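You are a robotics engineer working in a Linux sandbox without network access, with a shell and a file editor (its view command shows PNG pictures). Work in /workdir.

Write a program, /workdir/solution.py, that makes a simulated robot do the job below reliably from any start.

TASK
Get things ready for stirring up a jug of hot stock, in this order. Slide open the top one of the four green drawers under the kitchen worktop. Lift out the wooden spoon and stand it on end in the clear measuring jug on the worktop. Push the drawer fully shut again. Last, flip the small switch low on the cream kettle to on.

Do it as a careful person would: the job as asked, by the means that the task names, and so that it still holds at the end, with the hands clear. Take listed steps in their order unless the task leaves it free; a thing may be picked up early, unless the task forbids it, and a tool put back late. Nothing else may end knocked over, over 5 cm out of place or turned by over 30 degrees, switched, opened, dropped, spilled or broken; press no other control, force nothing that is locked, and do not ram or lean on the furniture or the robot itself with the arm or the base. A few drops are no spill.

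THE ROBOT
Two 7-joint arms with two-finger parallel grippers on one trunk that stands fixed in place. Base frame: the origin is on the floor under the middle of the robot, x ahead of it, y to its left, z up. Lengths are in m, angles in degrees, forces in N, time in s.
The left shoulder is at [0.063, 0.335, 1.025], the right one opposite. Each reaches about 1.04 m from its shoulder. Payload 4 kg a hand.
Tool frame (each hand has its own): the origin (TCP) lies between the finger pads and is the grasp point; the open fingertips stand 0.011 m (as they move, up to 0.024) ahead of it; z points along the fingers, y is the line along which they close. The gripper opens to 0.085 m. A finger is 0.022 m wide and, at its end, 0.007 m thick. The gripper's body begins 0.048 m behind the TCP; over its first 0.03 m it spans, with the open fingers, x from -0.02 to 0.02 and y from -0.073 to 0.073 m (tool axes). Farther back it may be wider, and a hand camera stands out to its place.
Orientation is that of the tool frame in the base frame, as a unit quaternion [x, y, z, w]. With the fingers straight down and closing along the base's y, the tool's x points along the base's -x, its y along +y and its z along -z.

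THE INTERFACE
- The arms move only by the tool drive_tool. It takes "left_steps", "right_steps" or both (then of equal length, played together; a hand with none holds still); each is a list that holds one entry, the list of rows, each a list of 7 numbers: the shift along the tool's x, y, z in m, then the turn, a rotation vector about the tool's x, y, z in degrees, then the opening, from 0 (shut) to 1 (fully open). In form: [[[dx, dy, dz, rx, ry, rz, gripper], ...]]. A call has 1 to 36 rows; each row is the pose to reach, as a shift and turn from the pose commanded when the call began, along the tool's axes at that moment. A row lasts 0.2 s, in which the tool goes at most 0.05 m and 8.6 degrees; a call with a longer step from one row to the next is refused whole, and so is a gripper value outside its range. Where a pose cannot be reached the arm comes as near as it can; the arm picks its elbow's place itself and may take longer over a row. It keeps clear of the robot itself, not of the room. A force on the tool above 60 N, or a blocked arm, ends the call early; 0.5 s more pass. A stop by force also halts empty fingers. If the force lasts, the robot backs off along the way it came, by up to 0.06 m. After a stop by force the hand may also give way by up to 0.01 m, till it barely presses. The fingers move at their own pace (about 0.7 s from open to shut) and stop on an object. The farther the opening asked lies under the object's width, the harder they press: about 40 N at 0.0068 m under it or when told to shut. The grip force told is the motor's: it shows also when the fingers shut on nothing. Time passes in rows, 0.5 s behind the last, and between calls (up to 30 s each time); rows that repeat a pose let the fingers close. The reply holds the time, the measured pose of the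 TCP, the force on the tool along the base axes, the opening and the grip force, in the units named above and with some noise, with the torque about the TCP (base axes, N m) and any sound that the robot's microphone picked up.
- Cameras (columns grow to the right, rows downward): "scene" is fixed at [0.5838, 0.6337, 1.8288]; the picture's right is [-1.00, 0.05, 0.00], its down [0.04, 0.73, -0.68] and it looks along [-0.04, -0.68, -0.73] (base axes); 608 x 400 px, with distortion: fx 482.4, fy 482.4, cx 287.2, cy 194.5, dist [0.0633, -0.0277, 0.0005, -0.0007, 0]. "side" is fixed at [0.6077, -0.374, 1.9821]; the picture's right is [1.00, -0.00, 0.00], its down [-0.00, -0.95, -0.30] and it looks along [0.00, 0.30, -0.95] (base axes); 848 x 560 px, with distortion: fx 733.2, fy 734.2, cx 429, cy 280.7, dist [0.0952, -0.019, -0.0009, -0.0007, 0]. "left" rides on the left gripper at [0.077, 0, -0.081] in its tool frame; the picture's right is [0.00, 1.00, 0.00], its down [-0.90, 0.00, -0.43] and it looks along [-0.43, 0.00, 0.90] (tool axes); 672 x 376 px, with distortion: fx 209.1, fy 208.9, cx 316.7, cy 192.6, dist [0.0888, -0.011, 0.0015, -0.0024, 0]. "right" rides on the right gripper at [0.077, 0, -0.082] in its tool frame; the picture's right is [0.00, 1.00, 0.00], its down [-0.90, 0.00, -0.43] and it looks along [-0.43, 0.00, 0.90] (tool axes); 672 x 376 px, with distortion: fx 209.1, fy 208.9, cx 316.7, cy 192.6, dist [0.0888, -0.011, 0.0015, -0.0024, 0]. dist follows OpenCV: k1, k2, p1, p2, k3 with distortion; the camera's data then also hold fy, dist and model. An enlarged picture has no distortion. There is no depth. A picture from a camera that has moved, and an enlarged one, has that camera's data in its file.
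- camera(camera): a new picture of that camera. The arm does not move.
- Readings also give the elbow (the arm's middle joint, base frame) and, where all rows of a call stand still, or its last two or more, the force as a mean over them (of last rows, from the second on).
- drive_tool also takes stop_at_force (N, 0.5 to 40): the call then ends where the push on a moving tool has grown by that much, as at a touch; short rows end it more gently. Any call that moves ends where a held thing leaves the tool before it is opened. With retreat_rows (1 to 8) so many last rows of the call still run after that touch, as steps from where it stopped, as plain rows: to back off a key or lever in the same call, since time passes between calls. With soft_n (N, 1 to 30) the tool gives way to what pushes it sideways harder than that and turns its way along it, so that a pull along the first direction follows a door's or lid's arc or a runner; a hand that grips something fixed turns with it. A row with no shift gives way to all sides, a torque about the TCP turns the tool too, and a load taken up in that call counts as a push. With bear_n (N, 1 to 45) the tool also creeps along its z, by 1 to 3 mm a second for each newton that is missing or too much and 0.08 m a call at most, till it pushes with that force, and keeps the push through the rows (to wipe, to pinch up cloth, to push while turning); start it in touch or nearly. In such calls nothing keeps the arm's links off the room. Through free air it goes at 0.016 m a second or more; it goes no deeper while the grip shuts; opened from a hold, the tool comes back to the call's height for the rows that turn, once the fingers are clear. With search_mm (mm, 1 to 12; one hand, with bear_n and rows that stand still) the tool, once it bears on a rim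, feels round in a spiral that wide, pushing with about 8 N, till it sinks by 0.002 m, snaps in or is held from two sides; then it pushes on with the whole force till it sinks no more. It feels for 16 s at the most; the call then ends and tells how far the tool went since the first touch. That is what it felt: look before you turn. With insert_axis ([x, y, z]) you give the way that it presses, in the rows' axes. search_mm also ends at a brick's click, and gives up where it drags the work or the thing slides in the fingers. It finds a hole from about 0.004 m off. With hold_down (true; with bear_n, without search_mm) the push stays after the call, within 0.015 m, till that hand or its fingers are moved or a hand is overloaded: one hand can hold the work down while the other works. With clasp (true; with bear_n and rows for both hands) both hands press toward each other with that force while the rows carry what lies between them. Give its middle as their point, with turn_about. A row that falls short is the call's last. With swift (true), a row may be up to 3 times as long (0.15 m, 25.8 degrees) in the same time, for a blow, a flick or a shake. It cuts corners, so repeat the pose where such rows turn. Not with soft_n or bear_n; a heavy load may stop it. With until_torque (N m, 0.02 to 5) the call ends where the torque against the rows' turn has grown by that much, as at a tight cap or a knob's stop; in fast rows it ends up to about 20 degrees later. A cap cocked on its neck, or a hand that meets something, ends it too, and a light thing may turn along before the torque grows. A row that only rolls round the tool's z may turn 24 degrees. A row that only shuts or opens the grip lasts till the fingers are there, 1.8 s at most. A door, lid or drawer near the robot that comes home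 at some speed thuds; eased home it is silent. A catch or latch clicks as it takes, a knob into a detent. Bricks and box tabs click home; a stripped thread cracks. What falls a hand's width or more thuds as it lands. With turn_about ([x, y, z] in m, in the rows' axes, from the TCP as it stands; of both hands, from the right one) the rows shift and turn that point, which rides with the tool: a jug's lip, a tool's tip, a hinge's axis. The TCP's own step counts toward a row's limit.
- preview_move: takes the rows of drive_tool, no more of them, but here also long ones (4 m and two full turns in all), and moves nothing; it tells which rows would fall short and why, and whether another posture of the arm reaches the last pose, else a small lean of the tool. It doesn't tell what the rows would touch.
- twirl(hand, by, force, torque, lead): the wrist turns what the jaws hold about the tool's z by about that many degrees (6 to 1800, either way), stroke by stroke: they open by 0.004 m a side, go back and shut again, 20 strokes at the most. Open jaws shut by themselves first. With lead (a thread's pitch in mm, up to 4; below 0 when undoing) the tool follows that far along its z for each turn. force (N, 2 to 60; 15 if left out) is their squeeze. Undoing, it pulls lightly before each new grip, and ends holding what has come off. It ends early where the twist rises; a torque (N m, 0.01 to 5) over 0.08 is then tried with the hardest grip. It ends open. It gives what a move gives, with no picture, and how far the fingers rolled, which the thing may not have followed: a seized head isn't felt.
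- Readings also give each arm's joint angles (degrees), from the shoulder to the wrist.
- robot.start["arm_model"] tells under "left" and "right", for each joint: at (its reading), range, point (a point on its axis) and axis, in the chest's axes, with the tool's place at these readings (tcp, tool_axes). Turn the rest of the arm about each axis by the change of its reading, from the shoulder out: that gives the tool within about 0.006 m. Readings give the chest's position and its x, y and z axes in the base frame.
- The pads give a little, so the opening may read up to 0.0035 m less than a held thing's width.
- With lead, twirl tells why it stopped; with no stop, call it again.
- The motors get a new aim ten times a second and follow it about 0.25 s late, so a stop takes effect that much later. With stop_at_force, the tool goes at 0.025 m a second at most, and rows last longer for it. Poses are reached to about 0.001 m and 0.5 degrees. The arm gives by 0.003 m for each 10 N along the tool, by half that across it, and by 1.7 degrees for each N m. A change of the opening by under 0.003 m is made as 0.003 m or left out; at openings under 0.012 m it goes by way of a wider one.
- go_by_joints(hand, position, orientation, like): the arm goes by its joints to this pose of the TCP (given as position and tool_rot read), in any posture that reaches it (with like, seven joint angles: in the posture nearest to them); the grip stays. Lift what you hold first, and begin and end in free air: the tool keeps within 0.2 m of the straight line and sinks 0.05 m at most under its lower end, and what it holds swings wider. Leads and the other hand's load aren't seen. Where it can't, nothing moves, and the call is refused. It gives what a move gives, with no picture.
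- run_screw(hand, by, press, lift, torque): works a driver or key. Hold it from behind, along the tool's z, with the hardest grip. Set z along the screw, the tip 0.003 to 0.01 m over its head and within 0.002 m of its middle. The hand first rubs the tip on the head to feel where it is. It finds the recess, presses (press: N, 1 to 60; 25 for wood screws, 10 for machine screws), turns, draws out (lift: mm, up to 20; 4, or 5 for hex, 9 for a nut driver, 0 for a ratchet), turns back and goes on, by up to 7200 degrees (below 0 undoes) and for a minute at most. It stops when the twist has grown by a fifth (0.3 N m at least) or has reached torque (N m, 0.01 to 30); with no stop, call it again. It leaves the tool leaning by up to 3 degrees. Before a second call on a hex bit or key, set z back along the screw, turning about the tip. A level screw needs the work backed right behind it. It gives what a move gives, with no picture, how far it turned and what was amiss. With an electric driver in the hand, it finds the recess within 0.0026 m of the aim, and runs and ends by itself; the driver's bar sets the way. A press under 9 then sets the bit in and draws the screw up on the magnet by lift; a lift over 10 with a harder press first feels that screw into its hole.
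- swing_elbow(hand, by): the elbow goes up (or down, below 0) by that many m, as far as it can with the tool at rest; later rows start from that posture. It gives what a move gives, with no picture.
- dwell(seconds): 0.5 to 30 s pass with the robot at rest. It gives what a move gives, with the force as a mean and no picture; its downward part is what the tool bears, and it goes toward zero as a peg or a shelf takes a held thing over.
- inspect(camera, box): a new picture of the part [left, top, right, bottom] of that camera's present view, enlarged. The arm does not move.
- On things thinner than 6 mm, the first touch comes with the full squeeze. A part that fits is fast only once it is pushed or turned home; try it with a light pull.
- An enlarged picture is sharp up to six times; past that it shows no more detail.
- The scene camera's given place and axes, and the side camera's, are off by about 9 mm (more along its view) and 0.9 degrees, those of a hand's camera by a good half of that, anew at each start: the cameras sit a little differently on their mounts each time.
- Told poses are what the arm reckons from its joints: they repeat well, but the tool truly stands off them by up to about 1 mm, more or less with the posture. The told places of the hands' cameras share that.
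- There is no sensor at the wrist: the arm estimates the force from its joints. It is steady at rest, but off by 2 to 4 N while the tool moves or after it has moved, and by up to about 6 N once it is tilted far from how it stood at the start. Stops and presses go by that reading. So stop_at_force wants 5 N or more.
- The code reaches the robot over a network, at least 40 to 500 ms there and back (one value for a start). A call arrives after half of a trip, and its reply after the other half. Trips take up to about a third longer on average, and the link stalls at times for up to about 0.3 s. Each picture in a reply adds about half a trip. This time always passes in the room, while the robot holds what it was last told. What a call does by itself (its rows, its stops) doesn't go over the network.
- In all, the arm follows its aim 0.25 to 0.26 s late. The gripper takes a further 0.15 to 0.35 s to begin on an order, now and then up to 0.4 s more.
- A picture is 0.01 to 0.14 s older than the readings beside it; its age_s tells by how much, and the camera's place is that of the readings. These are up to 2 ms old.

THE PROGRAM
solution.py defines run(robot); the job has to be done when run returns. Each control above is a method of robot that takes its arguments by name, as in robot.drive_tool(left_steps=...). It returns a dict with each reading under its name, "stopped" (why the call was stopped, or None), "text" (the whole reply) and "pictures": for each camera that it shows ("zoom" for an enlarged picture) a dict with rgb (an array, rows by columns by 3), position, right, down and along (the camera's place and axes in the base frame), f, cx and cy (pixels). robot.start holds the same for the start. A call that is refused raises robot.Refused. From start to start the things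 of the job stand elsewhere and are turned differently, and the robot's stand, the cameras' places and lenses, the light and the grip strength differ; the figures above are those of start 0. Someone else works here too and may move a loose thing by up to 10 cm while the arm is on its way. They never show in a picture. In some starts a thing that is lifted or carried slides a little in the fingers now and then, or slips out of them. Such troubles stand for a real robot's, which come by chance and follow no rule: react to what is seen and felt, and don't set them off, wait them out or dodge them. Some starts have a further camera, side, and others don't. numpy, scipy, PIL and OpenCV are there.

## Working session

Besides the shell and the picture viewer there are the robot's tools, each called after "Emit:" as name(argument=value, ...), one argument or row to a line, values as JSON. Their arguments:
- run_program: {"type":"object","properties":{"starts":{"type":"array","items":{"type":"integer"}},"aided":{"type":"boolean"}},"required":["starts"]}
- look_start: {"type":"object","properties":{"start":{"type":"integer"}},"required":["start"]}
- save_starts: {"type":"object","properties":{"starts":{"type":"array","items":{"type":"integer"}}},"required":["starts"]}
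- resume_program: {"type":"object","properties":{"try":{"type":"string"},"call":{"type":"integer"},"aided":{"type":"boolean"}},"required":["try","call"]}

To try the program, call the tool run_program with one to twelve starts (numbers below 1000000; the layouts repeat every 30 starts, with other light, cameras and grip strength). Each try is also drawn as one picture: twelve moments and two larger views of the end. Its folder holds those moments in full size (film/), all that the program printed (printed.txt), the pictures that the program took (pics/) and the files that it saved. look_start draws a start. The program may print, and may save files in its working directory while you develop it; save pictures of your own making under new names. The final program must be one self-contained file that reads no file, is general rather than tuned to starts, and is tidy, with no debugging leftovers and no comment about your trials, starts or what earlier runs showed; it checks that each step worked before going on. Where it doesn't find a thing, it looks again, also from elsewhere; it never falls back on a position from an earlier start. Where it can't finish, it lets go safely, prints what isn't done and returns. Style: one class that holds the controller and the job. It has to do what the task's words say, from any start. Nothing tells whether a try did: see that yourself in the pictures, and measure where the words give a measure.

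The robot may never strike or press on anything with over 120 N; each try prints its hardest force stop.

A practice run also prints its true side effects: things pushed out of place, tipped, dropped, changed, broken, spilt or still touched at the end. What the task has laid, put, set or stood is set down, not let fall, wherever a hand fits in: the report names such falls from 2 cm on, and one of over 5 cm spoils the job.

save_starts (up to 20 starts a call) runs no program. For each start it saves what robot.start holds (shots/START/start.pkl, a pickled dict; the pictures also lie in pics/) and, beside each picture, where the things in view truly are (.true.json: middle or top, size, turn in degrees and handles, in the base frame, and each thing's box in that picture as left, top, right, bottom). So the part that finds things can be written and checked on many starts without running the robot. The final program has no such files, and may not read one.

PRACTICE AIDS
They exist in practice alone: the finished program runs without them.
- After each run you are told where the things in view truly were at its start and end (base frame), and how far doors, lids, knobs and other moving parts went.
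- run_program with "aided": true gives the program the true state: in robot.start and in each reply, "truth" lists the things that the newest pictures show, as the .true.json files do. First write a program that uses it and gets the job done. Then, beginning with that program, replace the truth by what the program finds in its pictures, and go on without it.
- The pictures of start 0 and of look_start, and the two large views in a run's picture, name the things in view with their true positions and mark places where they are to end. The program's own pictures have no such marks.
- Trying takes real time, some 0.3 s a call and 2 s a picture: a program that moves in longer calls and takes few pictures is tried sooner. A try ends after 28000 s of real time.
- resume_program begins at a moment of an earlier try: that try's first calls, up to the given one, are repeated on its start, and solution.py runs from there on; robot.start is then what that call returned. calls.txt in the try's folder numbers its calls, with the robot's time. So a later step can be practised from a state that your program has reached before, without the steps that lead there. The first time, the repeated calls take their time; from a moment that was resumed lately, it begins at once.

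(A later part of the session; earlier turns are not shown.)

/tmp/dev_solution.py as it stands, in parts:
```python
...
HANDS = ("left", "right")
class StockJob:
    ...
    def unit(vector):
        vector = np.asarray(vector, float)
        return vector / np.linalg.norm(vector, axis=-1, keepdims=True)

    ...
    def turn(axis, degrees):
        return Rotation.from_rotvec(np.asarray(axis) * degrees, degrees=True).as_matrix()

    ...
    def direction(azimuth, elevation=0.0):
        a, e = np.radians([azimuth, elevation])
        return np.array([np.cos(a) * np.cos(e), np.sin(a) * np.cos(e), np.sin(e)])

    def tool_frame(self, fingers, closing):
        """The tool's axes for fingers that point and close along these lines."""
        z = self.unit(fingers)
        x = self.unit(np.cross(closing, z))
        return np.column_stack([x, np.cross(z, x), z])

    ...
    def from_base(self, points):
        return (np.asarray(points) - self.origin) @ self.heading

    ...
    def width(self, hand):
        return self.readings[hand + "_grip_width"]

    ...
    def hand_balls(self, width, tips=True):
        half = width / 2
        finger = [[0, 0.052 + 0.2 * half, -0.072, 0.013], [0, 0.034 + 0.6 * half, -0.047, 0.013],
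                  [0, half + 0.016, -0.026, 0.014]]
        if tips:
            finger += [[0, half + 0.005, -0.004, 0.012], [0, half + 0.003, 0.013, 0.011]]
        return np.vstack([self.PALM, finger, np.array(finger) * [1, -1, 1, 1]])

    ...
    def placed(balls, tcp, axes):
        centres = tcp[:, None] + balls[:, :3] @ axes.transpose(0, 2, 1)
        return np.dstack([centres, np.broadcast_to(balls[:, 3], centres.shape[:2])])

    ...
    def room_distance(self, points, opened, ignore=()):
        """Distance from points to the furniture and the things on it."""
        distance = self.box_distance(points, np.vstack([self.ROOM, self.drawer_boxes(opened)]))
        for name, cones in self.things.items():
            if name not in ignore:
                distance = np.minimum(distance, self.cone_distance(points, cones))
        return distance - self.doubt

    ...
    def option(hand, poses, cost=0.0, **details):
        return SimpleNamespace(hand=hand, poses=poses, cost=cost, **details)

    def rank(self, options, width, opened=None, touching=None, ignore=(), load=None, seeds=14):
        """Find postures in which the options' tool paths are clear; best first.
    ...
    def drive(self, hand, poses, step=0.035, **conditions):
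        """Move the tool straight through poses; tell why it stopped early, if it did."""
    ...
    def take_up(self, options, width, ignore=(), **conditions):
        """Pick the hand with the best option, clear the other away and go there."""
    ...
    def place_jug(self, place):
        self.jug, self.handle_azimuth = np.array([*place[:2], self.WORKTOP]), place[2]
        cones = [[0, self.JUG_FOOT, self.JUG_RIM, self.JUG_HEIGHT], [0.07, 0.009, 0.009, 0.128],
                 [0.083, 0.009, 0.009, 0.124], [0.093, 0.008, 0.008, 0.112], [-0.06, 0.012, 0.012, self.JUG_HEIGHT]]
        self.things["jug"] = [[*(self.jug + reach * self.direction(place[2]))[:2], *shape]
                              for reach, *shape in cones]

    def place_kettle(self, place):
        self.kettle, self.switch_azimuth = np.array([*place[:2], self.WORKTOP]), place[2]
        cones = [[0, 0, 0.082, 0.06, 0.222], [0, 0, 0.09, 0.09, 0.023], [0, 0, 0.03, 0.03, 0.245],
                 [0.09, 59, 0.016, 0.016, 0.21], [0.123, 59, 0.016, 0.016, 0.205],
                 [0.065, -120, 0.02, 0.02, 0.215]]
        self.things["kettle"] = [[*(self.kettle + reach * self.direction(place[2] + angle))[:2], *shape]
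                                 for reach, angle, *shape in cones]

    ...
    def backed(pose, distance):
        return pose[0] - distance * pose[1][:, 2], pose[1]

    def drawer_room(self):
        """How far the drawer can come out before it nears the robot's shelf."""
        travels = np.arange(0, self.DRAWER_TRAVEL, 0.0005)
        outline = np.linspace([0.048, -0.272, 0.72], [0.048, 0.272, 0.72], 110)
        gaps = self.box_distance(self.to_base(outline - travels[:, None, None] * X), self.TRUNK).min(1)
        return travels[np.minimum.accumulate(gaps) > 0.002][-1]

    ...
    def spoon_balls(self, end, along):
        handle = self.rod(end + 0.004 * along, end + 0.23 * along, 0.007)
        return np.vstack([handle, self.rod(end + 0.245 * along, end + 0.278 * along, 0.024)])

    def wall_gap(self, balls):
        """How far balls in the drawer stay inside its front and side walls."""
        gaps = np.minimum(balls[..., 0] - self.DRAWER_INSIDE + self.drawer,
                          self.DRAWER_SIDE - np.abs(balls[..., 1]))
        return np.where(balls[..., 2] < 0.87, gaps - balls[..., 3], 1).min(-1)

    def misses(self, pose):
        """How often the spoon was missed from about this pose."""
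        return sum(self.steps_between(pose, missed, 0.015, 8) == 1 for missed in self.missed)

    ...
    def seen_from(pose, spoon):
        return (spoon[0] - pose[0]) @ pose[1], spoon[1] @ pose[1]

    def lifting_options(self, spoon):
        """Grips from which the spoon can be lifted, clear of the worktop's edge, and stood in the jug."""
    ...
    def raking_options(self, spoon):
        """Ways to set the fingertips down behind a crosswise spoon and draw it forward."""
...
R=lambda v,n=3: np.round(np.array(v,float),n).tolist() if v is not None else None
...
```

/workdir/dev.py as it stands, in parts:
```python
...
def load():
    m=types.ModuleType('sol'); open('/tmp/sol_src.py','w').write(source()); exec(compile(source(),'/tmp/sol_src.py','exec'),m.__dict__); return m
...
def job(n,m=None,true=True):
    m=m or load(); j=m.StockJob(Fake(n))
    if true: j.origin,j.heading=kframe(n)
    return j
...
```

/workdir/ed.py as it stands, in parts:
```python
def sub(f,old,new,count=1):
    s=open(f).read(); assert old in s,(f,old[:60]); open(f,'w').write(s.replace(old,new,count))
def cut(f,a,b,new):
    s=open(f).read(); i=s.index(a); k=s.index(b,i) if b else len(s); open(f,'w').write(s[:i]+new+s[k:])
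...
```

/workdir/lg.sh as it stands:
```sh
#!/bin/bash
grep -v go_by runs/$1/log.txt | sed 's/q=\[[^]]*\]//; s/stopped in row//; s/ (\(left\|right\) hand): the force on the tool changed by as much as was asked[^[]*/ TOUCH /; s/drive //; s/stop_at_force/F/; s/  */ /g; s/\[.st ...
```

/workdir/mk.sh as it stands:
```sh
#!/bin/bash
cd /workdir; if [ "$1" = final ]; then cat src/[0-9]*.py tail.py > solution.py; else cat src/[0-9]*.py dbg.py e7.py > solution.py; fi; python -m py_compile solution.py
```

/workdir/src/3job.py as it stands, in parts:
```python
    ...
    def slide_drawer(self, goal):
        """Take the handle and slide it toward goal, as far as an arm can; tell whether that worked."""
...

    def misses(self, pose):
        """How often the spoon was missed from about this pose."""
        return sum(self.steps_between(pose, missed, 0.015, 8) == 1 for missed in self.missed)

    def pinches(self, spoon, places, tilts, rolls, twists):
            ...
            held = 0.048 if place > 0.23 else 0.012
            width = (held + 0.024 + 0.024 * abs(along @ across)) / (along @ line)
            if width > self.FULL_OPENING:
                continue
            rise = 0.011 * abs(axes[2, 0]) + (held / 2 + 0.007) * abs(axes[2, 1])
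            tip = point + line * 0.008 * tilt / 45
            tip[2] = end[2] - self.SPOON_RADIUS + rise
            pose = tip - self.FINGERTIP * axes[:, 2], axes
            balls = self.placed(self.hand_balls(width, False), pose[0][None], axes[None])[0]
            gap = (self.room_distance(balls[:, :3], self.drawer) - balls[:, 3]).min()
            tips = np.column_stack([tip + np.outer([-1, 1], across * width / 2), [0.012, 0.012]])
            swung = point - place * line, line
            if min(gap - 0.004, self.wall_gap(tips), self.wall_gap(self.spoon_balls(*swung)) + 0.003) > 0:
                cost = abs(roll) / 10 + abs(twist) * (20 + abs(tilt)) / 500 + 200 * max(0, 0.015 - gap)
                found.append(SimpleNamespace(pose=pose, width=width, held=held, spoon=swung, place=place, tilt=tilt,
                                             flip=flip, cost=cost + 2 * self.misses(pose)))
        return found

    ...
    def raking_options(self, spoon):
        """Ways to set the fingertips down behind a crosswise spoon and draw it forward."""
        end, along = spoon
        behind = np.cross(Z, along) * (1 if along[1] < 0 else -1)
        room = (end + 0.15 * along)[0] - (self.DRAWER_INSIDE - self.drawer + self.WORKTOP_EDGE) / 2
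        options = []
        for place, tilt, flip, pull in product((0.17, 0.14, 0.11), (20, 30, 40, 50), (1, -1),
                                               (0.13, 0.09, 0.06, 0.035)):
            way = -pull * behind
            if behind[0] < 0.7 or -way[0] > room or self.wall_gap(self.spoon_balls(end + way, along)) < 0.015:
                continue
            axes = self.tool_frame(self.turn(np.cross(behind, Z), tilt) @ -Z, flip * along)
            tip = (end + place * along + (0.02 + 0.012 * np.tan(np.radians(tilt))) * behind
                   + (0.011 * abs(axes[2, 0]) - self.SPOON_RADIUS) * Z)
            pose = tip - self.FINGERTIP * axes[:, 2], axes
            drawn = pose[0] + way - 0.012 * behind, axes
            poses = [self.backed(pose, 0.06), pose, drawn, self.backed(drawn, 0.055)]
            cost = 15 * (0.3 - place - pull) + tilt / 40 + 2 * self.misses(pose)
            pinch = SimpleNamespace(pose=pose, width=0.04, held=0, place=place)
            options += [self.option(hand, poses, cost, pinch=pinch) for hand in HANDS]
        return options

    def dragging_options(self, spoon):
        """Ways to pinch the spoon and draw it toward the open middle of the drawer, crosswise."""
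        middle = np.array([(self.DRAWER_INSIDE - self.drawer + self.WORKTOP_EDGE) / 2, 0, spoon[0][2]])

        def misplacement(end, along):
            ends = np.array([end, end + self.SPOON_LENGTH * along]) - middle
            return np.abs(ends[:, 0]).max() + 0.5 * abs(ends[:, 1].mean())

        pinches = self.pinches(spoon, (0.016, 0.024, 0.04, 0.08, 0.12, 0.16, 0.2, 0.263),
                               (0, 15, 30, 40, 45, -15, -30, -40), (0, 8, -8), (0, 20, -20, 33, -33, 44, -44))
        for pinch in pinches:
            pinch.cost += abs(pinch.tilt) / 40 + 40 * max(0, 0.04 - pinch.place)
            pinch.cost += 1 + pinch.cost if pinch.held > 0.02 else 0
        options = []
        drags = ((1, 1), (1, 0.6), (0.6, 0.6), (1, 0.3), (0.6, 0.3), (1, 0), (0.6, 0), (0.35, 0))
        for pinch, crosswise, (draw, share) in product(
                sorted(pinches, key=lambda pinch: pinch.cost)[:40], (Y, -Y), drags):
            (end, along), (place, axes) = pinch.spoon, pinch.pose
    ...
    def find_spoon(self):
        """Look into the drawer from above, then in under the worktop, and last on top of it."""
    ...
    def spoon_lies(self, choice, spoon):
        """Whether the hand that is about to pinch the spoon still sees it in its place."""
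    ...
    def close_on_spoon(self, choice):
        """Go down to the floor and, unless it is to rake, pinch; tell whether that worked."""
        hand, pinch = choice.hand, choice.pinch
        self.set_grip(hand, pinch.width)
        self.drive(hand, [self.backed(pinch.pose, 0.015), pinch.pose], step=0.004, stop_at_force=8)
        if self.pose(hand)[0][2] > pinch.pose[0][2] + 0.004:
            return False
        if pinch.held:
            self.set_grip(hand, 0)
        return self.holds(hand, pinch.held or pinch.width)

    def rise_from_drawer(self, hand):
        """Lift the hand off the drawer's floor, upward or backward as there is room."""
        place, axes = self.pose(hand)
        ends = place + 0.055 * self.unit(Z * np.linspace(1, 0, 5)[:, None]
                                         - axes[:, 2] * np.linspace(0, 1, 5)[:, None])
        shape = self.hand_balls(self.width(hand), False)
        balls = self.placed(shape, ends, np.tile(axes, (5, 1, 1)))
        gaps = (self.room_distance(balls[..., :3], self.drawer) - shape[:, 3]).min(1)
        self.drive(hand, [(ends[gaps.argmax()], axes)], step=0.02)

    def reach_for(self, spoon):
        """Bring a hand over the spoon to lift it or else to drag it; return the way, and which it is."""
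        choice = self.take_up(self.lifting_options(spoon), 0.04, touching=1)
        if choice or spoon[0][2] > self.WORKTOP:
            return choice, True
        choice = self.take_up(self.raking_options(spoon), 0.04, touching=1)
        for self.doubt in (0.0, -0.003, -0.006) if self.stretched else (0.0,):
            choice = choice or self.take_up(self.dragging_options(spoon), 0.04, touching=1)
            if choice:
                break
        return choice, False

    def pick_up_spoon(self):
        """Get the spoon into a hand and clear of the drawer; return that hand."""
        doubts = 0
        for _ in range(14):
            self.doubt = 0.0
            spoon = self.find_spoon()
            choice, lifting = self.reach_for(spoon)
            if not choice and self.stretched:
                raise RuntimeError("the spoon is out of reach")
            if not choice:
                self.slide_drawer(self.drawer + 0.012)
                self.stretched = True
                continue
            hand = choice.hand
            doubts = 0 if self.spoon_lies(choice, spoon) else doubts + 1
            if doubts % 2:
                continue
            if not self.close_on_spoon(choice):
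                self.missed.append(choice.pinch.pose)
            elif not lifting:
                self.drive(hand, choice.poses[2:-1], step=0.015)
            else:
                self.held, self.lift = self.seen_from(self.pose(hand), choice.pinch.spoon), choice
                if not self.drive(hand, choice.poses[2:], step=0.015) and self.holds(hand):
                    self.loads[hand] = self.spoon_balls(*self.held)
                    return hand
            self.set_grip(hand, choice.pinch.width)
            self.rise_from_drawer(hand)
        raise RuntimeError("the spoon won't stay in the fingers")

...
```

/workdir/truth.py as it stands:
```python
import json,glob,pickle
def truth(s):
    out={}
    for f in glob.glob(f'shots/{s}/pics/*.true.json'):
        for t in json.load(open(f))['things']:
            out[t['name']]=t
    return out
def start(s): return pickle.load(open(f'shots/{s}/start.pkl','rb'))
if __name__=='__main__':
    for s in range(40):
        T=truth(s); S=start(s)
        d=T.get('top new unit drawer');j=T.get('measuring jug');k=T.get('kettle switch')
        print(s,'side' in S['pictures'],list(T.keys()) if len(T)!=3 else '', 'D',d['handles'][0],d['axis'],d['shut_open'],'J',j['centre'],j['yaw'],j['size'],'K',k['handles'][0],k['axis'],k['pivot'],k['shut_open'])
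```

```bash
cd /workdir && for r in runs/02[12]_* runs/018_* runs/017_*; do [ -f $r/log.txt ] || continue; ./lg.sh ${r#runs/} 130 | awk -v r=${r#runs/} '/>> pinch/{p=$0} /close_on_spoon/{n=5; print r, p; next} n>0{ if($0 ~ /^ #/ && n<=4 && n>=2) print "     " $0; n--}' | sed 's/ t=[0-9.]*//' ; done | awk '/>> pinch/{show=($6>=30)} show{print}' | head -80
```

```text
021_start89 >> pinch right .016 45 .047 [.011,.076,.786] 8
      #56 r p=[.01 .076 .786] F=[-1.3 -.1 2. ] w=.0473 {'F': 8} 
      #57 r p=[.012 .075 .794] F=[-2.3 -1.8 8.9] w=.0 
      #58 r p=[.012 .076 .795] F=[ 1.3 -1.8 -.5] w=.0476 
021_start89 >> pinch right .016 45 .059 [.011,.075,.784] 8
      #72 r p=[.011 .076 .784] F=[ .3 -.8 -.7] w=.0593 {'F': 8} 
      #73 r p=[.013 .075 .794] F=[-2.7 -1.7 10.2] w=.0 
      #74 r p=[.013 .075 .794] F=[ .4 .4 -1.1] w=.0588 
021_start89 >> pinch right .016 45 .047 [.012,.077,.784] 8
      #86 r p=[.011 .076 .783] F=[ 1. -.4 -.2] w=.0468 {'F': 8} 
      #87 r p=[.01 .074 .785] F=[-4.1 -1.4 1.5] w=.0161 
      #88 r p=[-.053 -.04 .79 ] F=[-.4 3.4 6.4] w=.0125 
021_start89 >> pinch right .04 30 .036 [-.04,-.016,.787] 8
      #101 r p=[-.04 -.015 .787] F=[ . -1.7 -1.2] w=.0359 {'F': 8} 
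      #102 r p=[-.04 -.015 .787] F=[ .1 -.6 -.9] w=.0127 
      #103 r p=[-.103 -.117 .788] F=[ .9 -.5 1. ] w=.0127 
022_start92 >> pinch right .024 40 .047 [-.003,.016,.785] 8
      #62 r p=[-.004 .016 .785] F=[ .8 -.3 .5] w=.0468 {'F': 8} 
      #63 r p=[-.003 .017 .787] F=[ .1 -1.1 5.4] w=.0125 
      #64 r p=[-.064 .082 .789] F=[-.1 -.4 14.7] w=.0125 
022_start92 >> pinch right .06 30 .036 [-.055,.052,.786] 5
      #76 r p=[-.056 .053 .786] F=[1.1 .3 .6] w=.0359 {'F': 8} 
      #77 r p=[-.055 .053 .786] F=[1.5 .6 .4] w=.0125 
      #78 r p=[-.128 .052 .936] F=[-.4 -1.3 .6] w=.0125 
022_start92 >> pinch right .16 40 .073 [-.015,-.023,.787] 8
      #101 r p=[-.015 -.022 .787] F=[.2 1.2 1.4] w=.0733 {'F': 8} 
      #102 r p=[-.014 -.022 .796] F=[-2.5 -1.9 20.9] w=.0 
      #103 r p=[-.014 -.022 .795] F=[-1.6 -2. -1.5] w=.0728 
022_start95 >> pinch left .024 45 .059 [.016,.165,.786] 8
      #88 l p=[.015 .165 .786] F=[-1.4 .4 1.3] w=.0583 {'F': 8} 
      #89 l p=[.015 .166 .79 ] F=[-3.3 .8 13.5] w=.0132 
      #90 l p=[-.024 .138 .792] F=[ 3.1 4.5 24.9] w=.0113 
022_start95 >> pinch left .024 30 .036 [-.019,.14,.787] 8
      #105 l p=[-.019 .141 .788] F=[-2.2 .3 3.7] w=.0355 {'F': 8} 
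      #106 l p=[-.019 .14 .788] F=[-1.6 .2 2.7] w=.0127 
      #107 l p=[-.067 -.007 .789] F=[-.9 1.2 2.6] w=.0125 
018_start57 >> pinch right .024 30 .047 [-.024,-.007,.786] 8
      #62 r p=[-.024 -.007 .786] F=[-.6 -1. 2. ] w=.0472 {'F': 8} 
      #63 r p=[-.024 -.007 .788] F=[-.8 -1.8 5.5] w=.0132 
      #64 r p=[-.074 .065 .787] F=[ .7 -1.1 4. ] w=.0128 
017_start32 >> pinch right .024 40 3.0 [-.008,.016,.785] 8
      #72 r p=[-.008 .017 .784] F=[-.6 -.1 1.3] w=.0475 {'F': 8} 
      #73 r p=[-.007 .016 .787] F=[-.3 .8 5.7] w=.0122 
      #74 r p=[-.068 .082 .787] F=[-.4 -1.2 5.4] w=.0122 
017_start32 >> pinch right .06 30 .0 [-.056,.046,.786] 5
      #86 r p=[-.056 .046 .786] F=[1.2 .4 1.2] w=.0364 {'F': 8} 
      #87 r p=[-.056 .046 .786] F=[1. .3 1.2] w=.0122 
      #88 r p=[-.128 .046 .936] F=[-.8 .4 .5] w=.0122 
017_start44 >> pinch right .12 40 3.2 [-.022,-.021,.785] 8
      #54 r p=[-.022 -.02 .784] F=[ .3 .5 -3. ] w=.0733 {'F': 8} 
      #55 r p=[-.019 -.019 .796] F=[-1. .5 8.6] w=.0 
      #56 r p=[-.019 -.019 .796] F=[ .4 .5 -3.4] w=.0733 
017_start44 >> pinch right .08 30 2.4 [-.03,-.054,.786] 8
      #67 r p=[-.03 -.054 .786] F=[ .1 .9 -1.2] w=.0581 {'F': 8} 
      #68 r p=[-.028 -.052 .797] F=[-.9 .1 9.8] w=.0 
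      #69 r p=[-.028 -.052 .797] F=[-.6 .6 -3.3] w=.0585 
017_start44 >> pinch right .06 30 1.0 [-.039,-.068,.786] 5
      #78 r p=[-.039 -.068 .786] F=[ .4 .9 -3. ] w=.0472 {'F': 8} 
      #79 r p=[-.035 -.067 .796] F=[ .4 -.3 9.7] w=.0 
      #80 r p=[-.035 -.067 .796] F=[ 1.1 1.7 -2.9] w=.0472 
017_start44 >> pinch right .08 30 1.2 [-.029,-.044,.786] 5
      #89 r p=[-.03 -.043 .785] F=[ .8 2.1 -1.7] w=.0468 {'F': 8} 
      #90 r p=[-.03 -.043 .789] F=[-.7 -1.2 2.7] w=.014 
      #91 r p=[-.191 -.044 .933] F=[ .8 1.4 -5. ] w=.0121 
```

```bash
cd /workdir
cat ed.py; cat t31.py; sed -n 140,215p src/0head.py
```

```text
def sub(f,old,new,count=1):
    s=open(f).read(); assert old in s,(f,old[:60]); open(f,'w').write(s.replace(old,new,count))
def cut(f,a,b,new):
    s=open(f).read(); i=s.index(a); k=s.index(b,i) if b else len(s); open(f,'w').write(s[:i]+new+s[k:])
H,PL,S,B,C,D,J=['src/'+n for n in('0head.py','1plan.py','2see.py','2see_b.py','2see_c.py','2see_d.py','3job.py')]
from dev import *
import sys
m=load(); X,Y,Z=np.eye(3); rng=np.random.default_rng(int(sys.argv[1]))
for n in range(int(sys.argv[2])):
    s=rng.integers(30); j=job(s,m); j.drawer=d=j.drawer_room(); j.place_jug([.067,-.29,90]); j.place_kettle([.252,-.128,-130])
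    while True:
        x,y,yaw=rng.uniform(.15,.47),rng.uniform(-.15,.15),rng.uniform(-180,180); a=j.direction(yaw); sp=np.array([x-d,y,.766])-.15*a,a
        b=j.spoon_balls(*sp)
        if j.wall_gap(b)>.01 and (b[:,0]+d).max()<.56 and b[:,0].min()<.02: break
    t=time.time(); out=f'{s} d={d:.2f} ({x:.2f},{y:.2f},{yaw:.0f}) '
    for it in range(7):
        j.doubt=0; r=j.rank(j.lifting_options(sp),.04,touching=1,ignore=m.HANDS)
        if r: out+='LIFT'; break
        r=j.rank(j.raking_options(sp),.04,touching=1,ignore=m.HANDS)
        if r: c=r[0]; w=c.poses[2][0]-c.poses[1][0]; sp=sp[0]+w-.012*j.unit(w),sp[1]; out+='rake | '; continue
        for j.doubt in (0,-.003,-.006):
            r=j.rank(j.dragging_options(sp),.04,touching=1,ignore=m.HANDS)
            if r: break
        if not r: out+=f'FAIL {sp[0][:2].round(3)} {(sp[0]+.3*sp[1])[:2].round(3)}'; break
        c=r[0]; e,l=j.seen_from(c.poses[1],c.pinch.spoon); P,A=c.poses[-2]; sp=(P+A@e)*[1,1,0]+.766*Z,A@l
        out+=f'{c.pinch.place}/{c.pinch.tilt}/w{c.pinch.width*1000:.0f}/{j.doubt} | '
    print(out,round(time.time()-t),flush=True)
    def between(start, end, share):
        """The pose (or stack of poses) that far along the straight way."""
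        swing = Rotation.from_matrix(end[1] @ np.swapaxes(start[1], -1, -2)).as_rotvec()
        return (start[0] + (end[0] - start[0]) * share,
                Rotation.from_rotvec(swing * share).as_matrix() @ start[1])

    @staticmethod
    def steps_between(start, end, shift, angle):
        swing = Rotation.from_matrix(end[1] @ np.swapaxes(start[1], -1, -2)).magnitude()
        way = np.linalg.norm(end[0] - start[0], axis=-1)
        return max(1, int(np.ceil(max(np.max(way) / shift, np.degrees(np.max(swing)) / angle))))

    @staticmethod
    def rod(start, end, radius):
        """A rod as a row of balls."""
        count = int(np.linalg.norm(end - start) / max(radius, 0.015)) + 2
        return np.column_stack([np.linspace(start, end, count), np.full(count, radius)])

    @staticmethod
    def box_distance(points, boxes):
        """Signed distance from each point to the nearest of the boxes."""
        x, y, z = np.moveaxis(points, -1, 0).astype(np.float32)
        nearest = np.inf
        for low, high in np.asarray(boxes, np.float32):
            a, b, c = (np.maximum(lo - v, v - hi) for v, lo, hi in zip((x, y, z), low, high))
            outside = np.sqrt(np.maximum(a, 0) ** 2 + np.maximum(b, 0) ** 2 + np.maximum(c, 0) ** 2)
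            nearest = np.minimum(nearest, outside + np.minimum(np.maximum(a, np.maximum(b, c)), 0))
        return nearest

    @staticmethod
    def ball_distance(points, balls):
        """Distance from each point to the nearest of the balls."""
        squares = ((points ** 2).sum(-1)[..., None] + (balls[..., :3] ** 2).sum(-1)[..., None, :]
                   - 2 * points @ np.swapaxes(balls[..., :3], -1, -2))
        return (np.sqrt(np.maximum(squares, 0)) - balls[..., None, :, 3]).min(-1)

    def cone_distance(self, points, cones):
        """Distance to upright cones on the worktop: (x, y, foot radius, top radius, height)."""
        x, y, z = np.moveaxis(points - self.WORKTOP * Z, -1, 0).astype(np.float32)
        nearest = np.inf
        for a, b, foot, top, height in np.asarray(cones, np.float32):
            aside = np.hypot(x - a, y - b) - foot - (top - foot) * np.clip(z / height, 0, 1)
            beyond = np.maximum(z - height, -z)
            outside = np.hypot(np.maximum(aside, 0), np.maximum(beyond, 0))
            nearest = np.minimum(nearest, outside + np.minimum(np.maximum(aside, beyond), 0))
        return nearest

    def to_base(self, points):
        return points @ self.heading.T + self.origin

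    def from_base(self, points):
        return (np.asarray(points) - self.origin) @ self.heading

    def shift_frame(self, offset, yaw):
        """Move the kitchen frame by an offset and a turn given in that frame."""
        self.origin = self.to_base(np.array([offset[0], offset[1], 0.0]))
        self.heading = self.heading @ self.turn(Z, yaw)

    # ------------------------------------------------------------ readings

    def call(self, control, **arguments):
        reply = getattr(self.robot, control)(**arguments)
        self.readings.update(reply)
        return reply

    def pose(self, hand):
        axes = Rotation.from_quat(self.readings[hand + "_tool_rot"]).as_matrix()
        return self.from_base(self.readings[hand + "_position"]), self.heading.T @ axes

    def joints(self, hand):
        return np.array(self.readings[hand + "_joint angles"], float)

    def width(self, hand):
        return self.readings[hand + "_grip_width"]

    def force(self, hand):
```

```bash
cd /workdir && python - <<'E'
from ed import *
sub(J,'''    def dragging_options(self, spoon):
''','''    def sweeping_options(self, spoon):
        """Ways to set one fingertip down beside a slanting handle and sweep its end forward, about the bowl."""
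        end, along = spoon
        slant = np.degrees(np.arctan2(along[1], along[0]))
        side, bowl = np.sign(slant), end + 0.26 * along
        options = []
        for place, tilt, heading, flip, share in product(
                (0.035, 0.022, 0.012), (15, 30, 40, 47), (0, 10, -10, 20, -20, 35, -35), (1, -1), (1, 0.6)):
            line, across = self.direction(slant * (1 - share)), self.direction(heading + 90)
            if (not 10 < abs(slant) < 75 or abs(slant - heading) > 50
                    or self.wall_gap(self.spoon_balls(bowl - 0.26 * line, line)) < 0.01):
                continue
            axes = self.tool_frame(self.direction(heading, tilt - 90), flip * across)
            corner = 0.0186 * axes[:, 2] - 0.011 * np.sign(axes[2, 0]) * axes[:, 0] - 0.03 * side * across
            down = end + place * along - 0.014 * side * np.cross(Z, along) - self.SPOON_RADIUS * Z
            swept = bowl - 0.225 * line - self.SPOON_RADIUS * (side * np.cross(Z, line) + Z)
            swept[0] = min(swept[0], down[0])
            tips = np.array([[*point, 0.012] for point in (down, swept + 0.06 * side * across)])
            if self.wall_gap(tips) > 0:
                pose, drawn = (down - corner, axes), (swept - corner, axes)
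                poses = [self.backed(pose, 0.06), pose, drawn, self.backed(drawn, 0.055)]
                cost = abs(slant) * (1 - share) / 8 - 60 * place + tilt / 40 + 2 * self.misses(pose)
                pinch = SimpleNamespace(pose=pose, width=0.06, held=0, place=place)
                options += [self.option(hand, poses, cost, pinch=pinch) for hand in HANDS]
        return options

    def dragging_options(self, spoon, twists):
''')
sub(J,'''(0, 8, -8), (0, 20, -20, 33, -33, 44, -44))''','''(0, 8, -8), twists)''')
cut(J,'''        choice = self.take_up(self.raking_options(spoon), 0.04, touching=1)
''','''    def pick_up_spoon''','''        twists = (20, -20, 33, -33, 44, -44) if self.stretched else ()
        for self.doubt in (0.0, -0.003, -0.006) if self.stretched else (0.0,):
            choice = (self.take_up(self.raking_options(spoon), 0.04, touching=1)
                      or self.take_up(self.dragging_options(spoon, (0,)), 0.04, touching=1)
                      or self.take_up(self.sweeping_options(spoon), 0.06, touching=1)
                      or self.take_up(self.dragging_options(spoon, twists), 0.04, touching=1))
            if choice:
                break
        return choice, False

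''')
E
cat > t32.py <<'E'
from dev import *
import sys
m=load(); X,Y,Z=np.eye(3)
SP={0:(.229,.037,119),1:(.369,.005,-86),2:(.337,-.095,-59),3:(.21,.088,60),5:(.388,.091,-39),9:(.308,.107,176),18:(.335,.017,-177),20:(.25,.034,12),26:(.22,-.077,73),27:(.379,.017,12),29:(.41,.038,-19)}
def plan(j,sp):
    out=''; st=False
    for it in range(9):
        j.doubt=0; R=lambda o,w=.04: j.rank(o,w,touching=1,ignore=m.HANDS)
        if R(j.lifting_options(sp)): return out+'LIFT'
        for j.doubt in (0,-.003,-.006) if st else (0,):
            for kind,f in (('rake',lambda:R(j.raking_options(sp))),('drag',lambda:R(j.dragging_options(sp,(0,)))),('sweep',lambda:R(j.sweeping_options(sp),.06)),('TWIST',lambda:R(j.dragging_options(sp,(20,-20,33,-33,44,-44) if st else ())))):
                r=f()
                if r: break
            if r: break
        if not r and not st: st=True; j.drawer+=.006; sp=sp[0]-.006*X,sp[1]; out+='stretch | '; continue
        if not r: return out+f'FAIL {sp[0][:2].round(3)} {(sp[0]+.3*sp[1])[:2].round(3)}'
        c=r[0]; tilt=np.degrees(np.arccos(-c.poses[1][1][2,2]))
        out+=f'{kind} {c.hand[0]} {c.pinch.place}/{tilt:.0f}/{j.doubt} n{len(r)} '
        if kind=='rake': w=c.poses[2][0]-c.poses[1][0]; sp=sp[0]+w-.012*j.unit(w),sp[1]
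        elif kind=='sweep':
            b=sp[0]+.26*sp[1]; P,A=c.poses[2]; side=np.sign(sp[1][1]); ac=A[:,1]*np.sign(A[1,1]); k=P+.0186*A[:,2]-.011*np.sign(A[2,0])*A[:,0]-.024*side*ac
            l=j.unit((b-k)*[1,1,0]); sp=b-.26*l,l; out+=f'hd{np.degrees(np.arctan2(-ac[0],ac[1])):.0f} -> {sp[0][:2].round(3)} {np.degrees(np.arctan2(l[1],l[0])):.0f} '
        else: e,l=j.seen_from(c.poses[1],c.pinch.spoon); P,A=c.poses[-2]; sp=(P+A@e)*[1,1,0]+.766*Z,A@l
        out+='| '
    return out+'ENDLESS'
def mk(s):
    j=job(s,m); j.drawer=j.drawer_room(); j.place_jug([.067,-.29,90]); j.place_kettle([.252,-.128,-130]); return j
if sys.argv[1]=='known':
    for s in (5,29,27,2,9,18,20,1):
        j=mk(s); x,y,yaw=SP[s]; a=j.direction(yaw); t=time.time()
        print(s,round(j.drawer,3),plan(j,(np.array([x-j.drawer,y,.766])-.15*a,a)),round(time.time()-t),flush=True)
    for e,a in (((.007,.189),(.93,-.37)),((.007,.18),(.79,-.61)),((.01,.19),(.89,-.45))):
        j=mk(5); j.drawer=.262; print('215',plan(j,(np.array([e[0]+.006,e[1],.766]),j.unit([*a,0]))),flush=True)
else:
    rng=np.random.default_rng(int(sys.argv[1]))
    for n in range(int(sys.argv[2])):
        s=rng.choice([2,5,9,18,20,27,29,3,0,1]); j=mk(s); d=j.drawer
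        while True:
            x,y,yaw=rng.uniform(.15,.47),rng.uniform(-.15,.15),rng.uniform(-180,180); a=j.direction(yaw); sp=np.array([x-d,y,.766])-.15*a,a
            b=j.spoon_balls(*sp)
            if j.wall_gap(b)>.01 and (b[:,0]+d).max()<.56 and b[:,0].min()<.012 and b[:,0].max()>0: break
        t=time.time(); print(f'{s} d={d:.2f} ({x:.2f},{y:.2f},{yaw:.0f})',plan(j,sp),round(time.time()-t),flush=True)
E
timeout 550 python t32.py known
```

```text
5 0.268 stretch | TWIST r 0.04/46/-0.003 n98 | drag r 0.04/30/0 n2807 | LIFT 6
29 0.268 drag r 0.016/41/0 n45 | drag l 0.024/15/0 n2480 | LIFT 3
27 0.278 drag l 0.016/40/0 n795 | rake r 0.11/20/0 n7 | rake r 0.17/20/0 n1 | drag r 0.12/0/0 n1111 | LIFT 3
2 0.277 stretch | drag r 0.016/46/0 n121 | LIFT 1
9 0.258 drag r 0.263/30/0 n554 | LIFT 1
18 0.268 drag l 0.263/15/0 n974 | LIFT 2
20 0.268 drag l 0.08/0/0 n2359 | LIFT 3
1 0.46 LIFT 1
215 stretch | sweep r 0.012/47/-0.006 n20 hd10 -> [-0.011  0.093] -0 | drag r 0.016/40/0 n191 | drag r 0.04/30/0 n2325 | LIFT
215 stretch | TWIST r 0.024/46/-0.003 n88 | drag r 0.04/31/0 n2454 | LIFT
215 stretch | FAIL [0.01 0.19] [0.278 0.055]
```

```bash
cd /workdir && cat > t33.py <<'E'
from dev import *
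from itertools import product
m=load(); X,Y,Z=np.eye(3)
j=job(5,m); j.drawer=.27
for e,a in (((.004,.183),(.78,-.62)),((.007,.189),(.93,-.37))):
  end=np.array([*e,.766]); along=j.unit([*a,0]); side=-1
  res=[]
  for w,place,tilt,heading,roll,flip in product((.04,.06,.07,.085),(.012,.022),(30,35,40,44,47,50),range(-30,41,5),(0,5,-5,10,-10,15,-15),(1,-1)):
    across=j.direction(heading+90); sw=j.turn(j.direction(heading),roll)
    axes=sw@j.tool_frame(j.direction(heading,tilt-90),flip*across); ac=sw@across
    ext=.0235-.0125*(w/.085)**2.8
    corner=ext*axes[:,2]-.011*np.sign(axes[2,0])*axes[:,0]-w/2*side*ac
    down=end+place*along-.014*side*np.cross(Z,along)-.006*Z
    other=(down+w*side*ac)[2]
    if other<.7595: down=down+(.7595-other)*Z
    if down[2]>.7645: continue
    b=j.placed(j.hand_balls(w,False),(down-corner)[None],axes[None])[0]
    g=j.room_distance(b[:,:3],j.drawer)-b[:,3]; o=np.argsort(g)[:3]
    res.append((round(g.min()*1000,1),w,place,tilt,heading,roll,flip,o.tolist(),(g[o]*1000).round().tolist()))
  for w in (.04,.06,.07,.085):
    for r in sorted([r for r in res if r[1]==w],reverse=True)[:2]: print(r)
  print()
E
python t33.py
```

```text
(np.float64(7.2), 0.04, 0.012, 47, 5, 5, 1, [8, 12, 7], [7.0, 10.0, 11.0])
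(np.float64(5.9), 0.04, 0.012, 47, 15, -5, 1, [8, 17, 12], [6.0, 7.0, 8.0])
(np.float64(4.9), 0.06, 0.022, 50, 5, -10, 1, [8, 7, 12], [5.0, 5.0, 5.0])
(np.float64(4.9), 0.06, 0.012, 47, 5, 0, 1, [8, 7, 12], [5.0, 7.0, 10.0])
(np.float64(5.6), 0.07, 0.012, 47, 0, 0, 1, [7, 8, 12], [6.0, 6.0, 9.0])
(np.float64(4.3), 0.07, 0.012, 50, 10, -10, 1, [7, 17, 8], [4.0, 5.0, 8.0])
(np.float64(4.4), 0.085, 0.012, 47, -5, -5, 1, [12, 8, 7], [4.0, 5.0, 6.0])
(np.float64(4.2), 0.085, 0.012, 50, 5, -15, 1, [12, 7, 8], [4.0, 6.0, 7.0])

(np.float64(3.4), 0.04, 0.012, 50, 15, 5, 1, [7, 8, 17], [3.0, 5.0, 6.0])
(np.float64(3.4), 0.04, 0.012, 50, 10, 5, 1, [7, 12, 13], [3.0, 4.0, 8.0])
(np.float64(0.5), 0.06, 0.012, 47, 10, 0, 1, [8, 12, 17], [1.0, 4.0, 4.0])
(np.float64(0.2), 0.06, 0.022, 50, 5, 0, 1, [7, 8, 12], [0.0, 0.0, 3.0])
(np.float64(1.5), 0.07, 0.012, 50, 10, -5, 1, [7, 12, 17], [2.0, 3.0, 3.0])
(np.float64(1.4), 0.07, 0.012, 47, 5, 0, 1, [8, 12, 13], [1.0, 2.0, 5.0])
(np.float64(0.8), 0.085, 0.012, 47, 0, 0, 1, [8, 7, 12], [1.0, 2.0, 3.0])
(np.float64(-1.1), 0.085, 0.012, 47, -5, 0, 1, [12, 13, 7], [-1.0, 1.0, 2.0])
```

```bash
cd /workdir && python - <<'E'
from ed import *
sub(J,'''(0.035, 0.022, 0.012), (15, 30, 40, 47), (0, 10, -10, 20, -20, 35, -35), (1, -1), (1, 0.6)):''','''(0.035, 0.022, 0.012), (15, 30, 40, 47), range(-35, 36, 5), (1, -1), (1, 0.6)):''')
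sub(J,'abs(slant - heading) > 50','abs(slant - heading) > 47')
sub(J,'corner = 0.0186 * axes[:, 2] - 0.011 * np.sign(axes[2, 0]) * axes[:, 0] - 0.03 * side * across','corner = axes @ [-0.011 * np.sign(axes[2, 0]), -0.02 * side * flip, 0.022]')
sub(J,'swept + 0.06 * side * across','swept + 0.04 * side * across')
sub(J,'width=0.06, held=0','width=0.04, held=0')
sub(J,'self.sweeping_options(spoon), 0.06','self.sweeping_options(spoon), 0.04')
E
sed -i 's/R(j.sweeping_options(sp),.06)/R(j.sweeping_options(sp))/; s/P+.0186\*A/P+.022*A/; s/-.024\*side\*ac/-.014*side*ac/' t32.py; timeout 550 python t32.py known
```

```text
5 0.268 stretch | TWIST r 0.04/46/-0.003 n98 | drag r 0.04/30/0 n2807 | LIFT 7
29 0.268 drag r 0.016/41/0 n45 | drag l 0.024/15/0 n2480 | LIFT 3
27 0.278 drag l 0.016/40/0 n795 | rake r 0.11/20/0 n7 | rake r 0.17/20/0 n1 | drag r 0.12/0/0 n1111 | LIFT 3
2 0.277 stretch | drag r 0.016/46/0 n121 | LIFT 1
9 0.258 drag r 0.263/30/0 n554 | LIFT 1
18 0.268 drag l 0.263/15/0 n974 | LIFT 2
20 0.268 drag l 0.08/0/0 n2359 | LIFT 3
1 0.46 LIFT 0
215 stretch | sweep r 0.012/47/-0.003 n21 hd15 -> [-0.011  0.093] -0 | drag r 0.016/40/0 n191 | drag r 0.04/30/0 n2305 | LIFT
215 stretch | TWIST r 0.024/46/-0.003 n88 | drag r 0.04/31/0 n2454 | LIFT
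215 stretch | sweep r 0.012/47/-0.006 n20 hd15 -> [-0.018  0.073] -0 | drag r 0.024/40/0 n131 | drag r 0.04/30/0 n2627 | LIFT
```

```bash
cd /workdir && cat > t34.py <<'E'
from dev import *
from collections import Counter
m=load(); X,Y,Z=np.eye(3)
j=job(5,m); j.drawer=.27; j.place_jug([.067,-.29,90]); j.place_kettle([.252,-.128,-130])
print([j.from_base(j.arms[h].points[1]).round(2) for h in m.HANDS], j.from_base([-.05,0,1]).round(2))
sp=np.array([.004,.183,.766]),j.unit([.78,-.62,0])
for j.doubt in (0,-.003,-.006):
  o=j.sweeping_options(sp)
  for sl in (slice(0,2),slice(1,2),slice(2,3),slice(0,3),slice(0,4)):
    oo=[j.option(x.hand,x.poses[sl],x.cost,pinch=x.pinch) for x in o]
    r=j.rank(oo,.04,touching=1 if sl.start==0 else 0,ignore=m.HANDS)
    print(j.doubt,sl,len(o),Counter((c.hand[0],c.pinch.place,round(np.degrees(np.arctan2(c.pinch.pose[1][1,2],c.pinch.pose[1][0,2])))) for c in r).most_common(6))
E
python t34.py
```

```text
[array([-0.2 ,  0.44,  1.02]), array([-0.67, -0.03,  1.02])] [-0.52  0.29  1.  ]
0 slice(0, 2, None) 864 []
0 slice(1, 2, None) 864 []
0 slice(2, 3, None) 864 [(('r', 0.022, -10), 63), (('r', 0.035, -10), 61), (('l', 0.012, -20), 58), (('r', 0.012, -20), 57), (('r', 0.022, -20), 55), (('r', 0.012, -10), 55)]
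0 slice(0, 3, None) 864 []
0 slice(0, 4, None) 864 []
-0.003 slice(0, 2, None) 864 [(('r', 0.022, 0), 13), (('r', 0.012, 5), 11), (('l', 0.012, 5), 9), (('l', 0.022, 0), 7)]
-0.003 slice(1, 2, None) 864 [(('l', 0.022, 0), 13), (('l', 0.012, 5), 13), (('r', 0.022, 0), 12), (('r', 0.012, 5), 12)]
-0.003 slice(2, 3, None) 864 [(('r', 0.035, -10), 68), (('r', 0.035, 0), 68), (('r', 0.022, -5), 65), (('r', 0.022, 5), 63), (('r', 0.012, 0), 63), (('r', 0.012, -5), 62)]
-0.003 slice(0, 3, None) 864 [(('l', 0.012, 5), 10), (('l', 0.022, 0), 9), (('r', 0.022, 0), 7), (('r', 0.012, 5), 7)]
-0.003 slice(0, 4, None) 864 []
-0.006 slice(0, 2, None) 864 [(('r', 0.012, 5), 11), (('l', 0.022, 0), 9), (('r', 0.022, 5), 8), (('l', 0.022, 5), 8), (('r', 0.022, 0), 7), (('l', 0.012, 5), 7)]
-0.006 slice(1, 2, None) 864 [(('l', 0.022, 0), 14), (('r', 0.022, 5), 12), (('l', 0.012, 5), 11), (('r', 0.022, 0), 10), (('r', 0.012, 5), 9), (('l', 0.022, 5), 7)]
-0.006 slice(2, 3, None) 864 [(('r', 0.035, 0), 77), (('r', 0.012, 5), 77), (('r', 0.012, -10), 75), (('l', 0.035, 0), 72), (('l', 0.035, 5), 70), (('r', 0.012, 0), 70)]
-0.006 slice(0, 3, None) 864 [(('r', 0.022, 5), 15), (('r', 0.012, 5), 10), (('r', 0.022, 0), 7), (('l', 0.022, 5), 7), (('l', 0.022, 0), 7), (('l', 0.012, 5), 5)]
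-0.006 slice(0, 4, None) 864 []
```

```bash
cd /workdir && python - <<'E'
from ed import *
sub(J,'''            balls = self.placed(self.hand_balls(width, False), pose[0][None], axes[None])[0]
            gap = (self.room_distance(balls[:, :3], self.drawer) - balls[:, 3]).min()
''','''            gap = self.hand_gap(pose, width)
''')
sub(J,'''    def misses(self, pose):''','''    def hand_gap(self, pose, width):
        """How far the hand behind its fingertips stays off the furniture."""
        balls = self.placed(self.hand_balls(width, False), pose[0][None], pose[1][None])[0]
        return (self.room_distance(balls[:, :3], self.drawer) - balls[:, 3]).min()

    def misses(self, pose):''')
cut(J,'''        shape = self.hand_balls(self.width(hand), False)
        balls = self.placed(shape, ends''','''    def reach_for''','''        end = max(ends, key=lambda end: self.hand_gap((end, axes), self.width(hand)))
        self.drive(hand, [(end, axes)], step=0.02)

''')
cut(J,'''            if self.wall_gap(tips) > 0:
                pose, drawn''','''        return options

    def dragging_options''','''            pose, drawn = (down - corner, axes), (swept - corner, axes)
            gap = self.hand_gap(pose, 0.04)
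            if min(gap - 0.004, self.wall_gap(tips)) > 0:
                poses = [self.backed(pose, 0.06), pose, drawn, (drawn[0] + 0.025 * (Z - axes[:, 2]), axes)]
                cost = (abs(slant) * (1 - share) / 8 - 40 * place + 200 * max(0, 0.015 - gap)
                        + 2 * self.misses(pose))
                pinch = SimpleNamespace(pose=pose, width=0.04, held=0, place=place)
                options += [self.option(hand, poses, cost, pinch=pinch) for hand in HANDS]
''')
sub(J,'''            elif not lifting:
                self.drive(hand, choice.poses[2:-1], step=0.015)
''','''            elif not lifting:
                self.drive(hand, choice.poses[2:-1], step=0.012)
''')
E
timeout 550 python t32.py known; timeout 400 python t32.py 1 24
```

```text
5 0.268 stretch | sweep r 0.022/47/0 n11 hd5 -> [-0.051  0.092] -16 | drag r 0.016/17/0 n1203 | LIFT 4
29 0.268 drag r 0.016/41/0 n45 | drag l 0.024/15/0 n2480 | LIFT 3
27 0.278 drag l 0.016/40/0 n795 | rake r 0.11/20/0 n7 | rake r 0.17/20/0 n1 | drag r 0.12/0/0 n1111 | LIFT 3
2 0.277 stretch | drag r 0.016/46/0 n121 | LIFT 1
9 0.258 drag r 0.263/30/0 n554 | LIFT 1
18 0.268 drag l 0.263/15/0 n974 | LIFT 2
20 0.268 drag l 0.08/0/0 n2359 | LIFT 3
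1 0.46 LIFT 0
215 stretch | sweep r 0.012/47/-0.003 n21 hd15 -> [-0.011  0.093] -0 | drag r 0.016/40/0 n191 | drag r 0.04/30/0 n2305 | LIFT
215 stretch | sweep r 0.012/47/0 n20 hd5 -> [-0.047  0.021] -0 | drag l 0.024/30/0 n1273 | rake r 0.11/40/0 n9 | rake r 0.11/20/0 n44 | drag r 0.04/0/0 n2528 | LIFT
215 stretch | sweep r 0.012/47/-0.006 n21 hd15 -> [-0.018  0.073] -0 | drag r 0.024/40/0 n131 | drag r 0.04/30/0 n2627 | LIFT
20 d=0.27 (0.25,-0.02,118) rake l 0.17/30/0 n29 | rake l 0.17/20/0 n69 | drag r 0.2/0/0 n2527 | LIFT 3
27 d=0.28 (0.28,0.01,-170) drag r 0.2/15/0 n1251 | LIFT 2
0 d=0.46 (0.39,-0.07,-5) LIFT 1
3 d=0.36 (0.32,-0.07,-122) rake r 0.17/20/0 n170 | LIFT 1
18 d=0.27 (0.32,-0.12,44) stretch | TWIST l 0.08/31/0 n453 | LIFT 4
1 d=0.46 (0.40,0.03,150) drag r 0.2/0/0 n3547 | LIFT 3
20 d=0.27 (0.32,-0.01,-158) drag l 0.263/15/0 n931 | LIFT 2
2 d=0.28 (0.36,0.11,33) drag r 0.016/15/0 n132 | LIFT 1
0 d=0.46 (0.42,0.00,4) LIFT 1
9 d=0.26 (0.30,-0.07,-177) drag r 0.263/0/0 n453 | LIFT 1
0 d=0.46 (0.44,-0.02,32) LIFT 1
29 d=0.27 (0.37,-0.10,-37) drag r 0.016/40/0 n176 | drag r 0.04/30/0 n867 | LIFT 2
27 d=0.28 (0.23,-0.02,-142) drag r 0.2/0/0 n540 | LIFT 1
2 d=0.28 (0.36,-0.02,132) stretch | drag r 0.263/41/-0.006 n156 | LIFT 4
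18 d=0.27 (0.41,-0.05,16) drag l 0.016/41/0 n97 | drag r 0.04/40/0 n1318 | rake r 0.11/30/0 n24 | LIFT 3
29 d=0.27 (0.27,-0.02,59) drag r 0.04/30/0 n2606 | LIFT 3
27 d=0.28 (0.27,-0.02,-48) drag r 0.04/0/0 n1971 | LIFT 2
20 d=0.27 (0.25,-0.06,28) drag l 0.08/0/0 n2389 | LIFT 2
5 d=0.27 (0.31,-0.13,-4) drag l 0.024/0/0 n3683 | LIFT 4
1 d=0.46 (0.32,-0.11,167) LIFT 0
20 d=0.27 (0.24,0.10,-135) drag l 0.2/15/0 n2654 | LIFT 3
20 d=0.27 (0.38,-0.09,-39) drag l 0.016/46/0 n6 | drag r 0.04/40/0 n789 | LIFT 2
1 d=0.46 (0.35,0.06,8) LIFT 0
9 d=0.26 (0.25,-0.03,159) drag r 0.2/30/0 n1432 | LIFT 2
```

```bash
cd /workdir && python - <<'E'
from ed import *
cut(J,'''        doubts = 0
        for _ in range(14):''','''                self.held, self.lift =''','''        doubts = blanks = 0
        for _ in range(16):
            self.doubt = 0.0
            spoon = self.find_spoon()
            choice, lifting = self.reach_for(spoon)
            blanks = 0 if choice else blanks + 1
            if blanks > 3:
                raise RuntimeError("the spoon is out of reach")
            if not choice:
                if not self.stretched:
                    self.slide_drawer(self.drawer + 0.012)
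                self.stretched = True
                continue
            hand = choice.hand
            doubts = 0 if self.spoon_lies(choice, spoon) else doubts + 1
            if doubts % 2:
                continue
            if not self.close_on_spoon(choice) or not lifting and self.drive(hand, choice.poses[2:-1], step=0.012):
                self.missed.append(choice.pinch.pose)
            elif lifting:
''')
sub(J,'"""Go down to the floor and, unless it is to rake, pinch; tell whether that worked."""','"""Go down to the floor and, unless it is to rake or sweep, pinch; tell whether that worked."""')
E
sed -n '/def reach_for/,/def watch_spoon/p' src/3job.py; ./mk.sh
```

```text
    def reach_for(self, spoon):
        """Bring a hand over the spoon to lift it or else to drag it; return the way, and which it is."""
        choice = self.take_up(self.lifting_options(spoon), 0.04, touching=1)
        if choice or spoon[0][2] > self.WORKTOP:
            return choice, True
        twists = (20, -20, 33, -33, 44, -44) if self.stretched else ()
        for self.doubt in (0.0, -0.003, -0.006) if self.stretched else (0.0,):
            choice = (self.take_up(self.raking_options(spoon), 0.04, touching=1)
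                      or self.take_up(self.dragging_options(spoon, (0,)), 0.04, touching=1)
                      or self.take_up(self.sweeping_options(spoon), 0.04, touching=1)
                      or self.take_up(self.dragging_options(spoon, twists), 0.04, touching=1))
            if choice:
                break
        return choice, False

    def pick_up_spoon(self):
        """Get the spoon into a hand and clear of the drawer; return that hand."""
        doubts = blanks = 0
        for _ in range(16):
            self.doubt = 0.0
            spoon = self.find_spoon()
            choice, lifting = self.reach_for(spoon)
            blanks = 0 if choice else blanks + 1
            if blanks > 3:
                raise RuntimeError("the spoon is out of reach")
            if not choice:
                if not self.stretched:
                    self.slide_drawer(self.drawer + 0.012)
                self.stretched = True
                continue
            hand = choice.hand
            doubts = 0 if self.spoon_lies(choice, spoon) else doubts + 1
            if doubts % 2:
                continue
            if not self.close_on_spoon(choice) or not lifting and self.drive(hand, choice.poses[2:-1], step=0.012):
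                self.missed.append(choice.pinch.pose)
            elif lifting:
                self.held, self.lift = self.seen_from(self.pose(hand), choice.pinch.spoon), choice
                if not self.drive(hand, choice.poses[2:], step=0.015) and self.holds(hand):
                    self.loads[hand] = self.spoon_balls(*self.held)
                    return hand
            self.set_grip(hand, choice.pinch.width)
            self.rise_from_drawer(hand)
        raise RuntimeError("the spoon won't stay in the fingers")

    def watch_spoon(self, choice):
```

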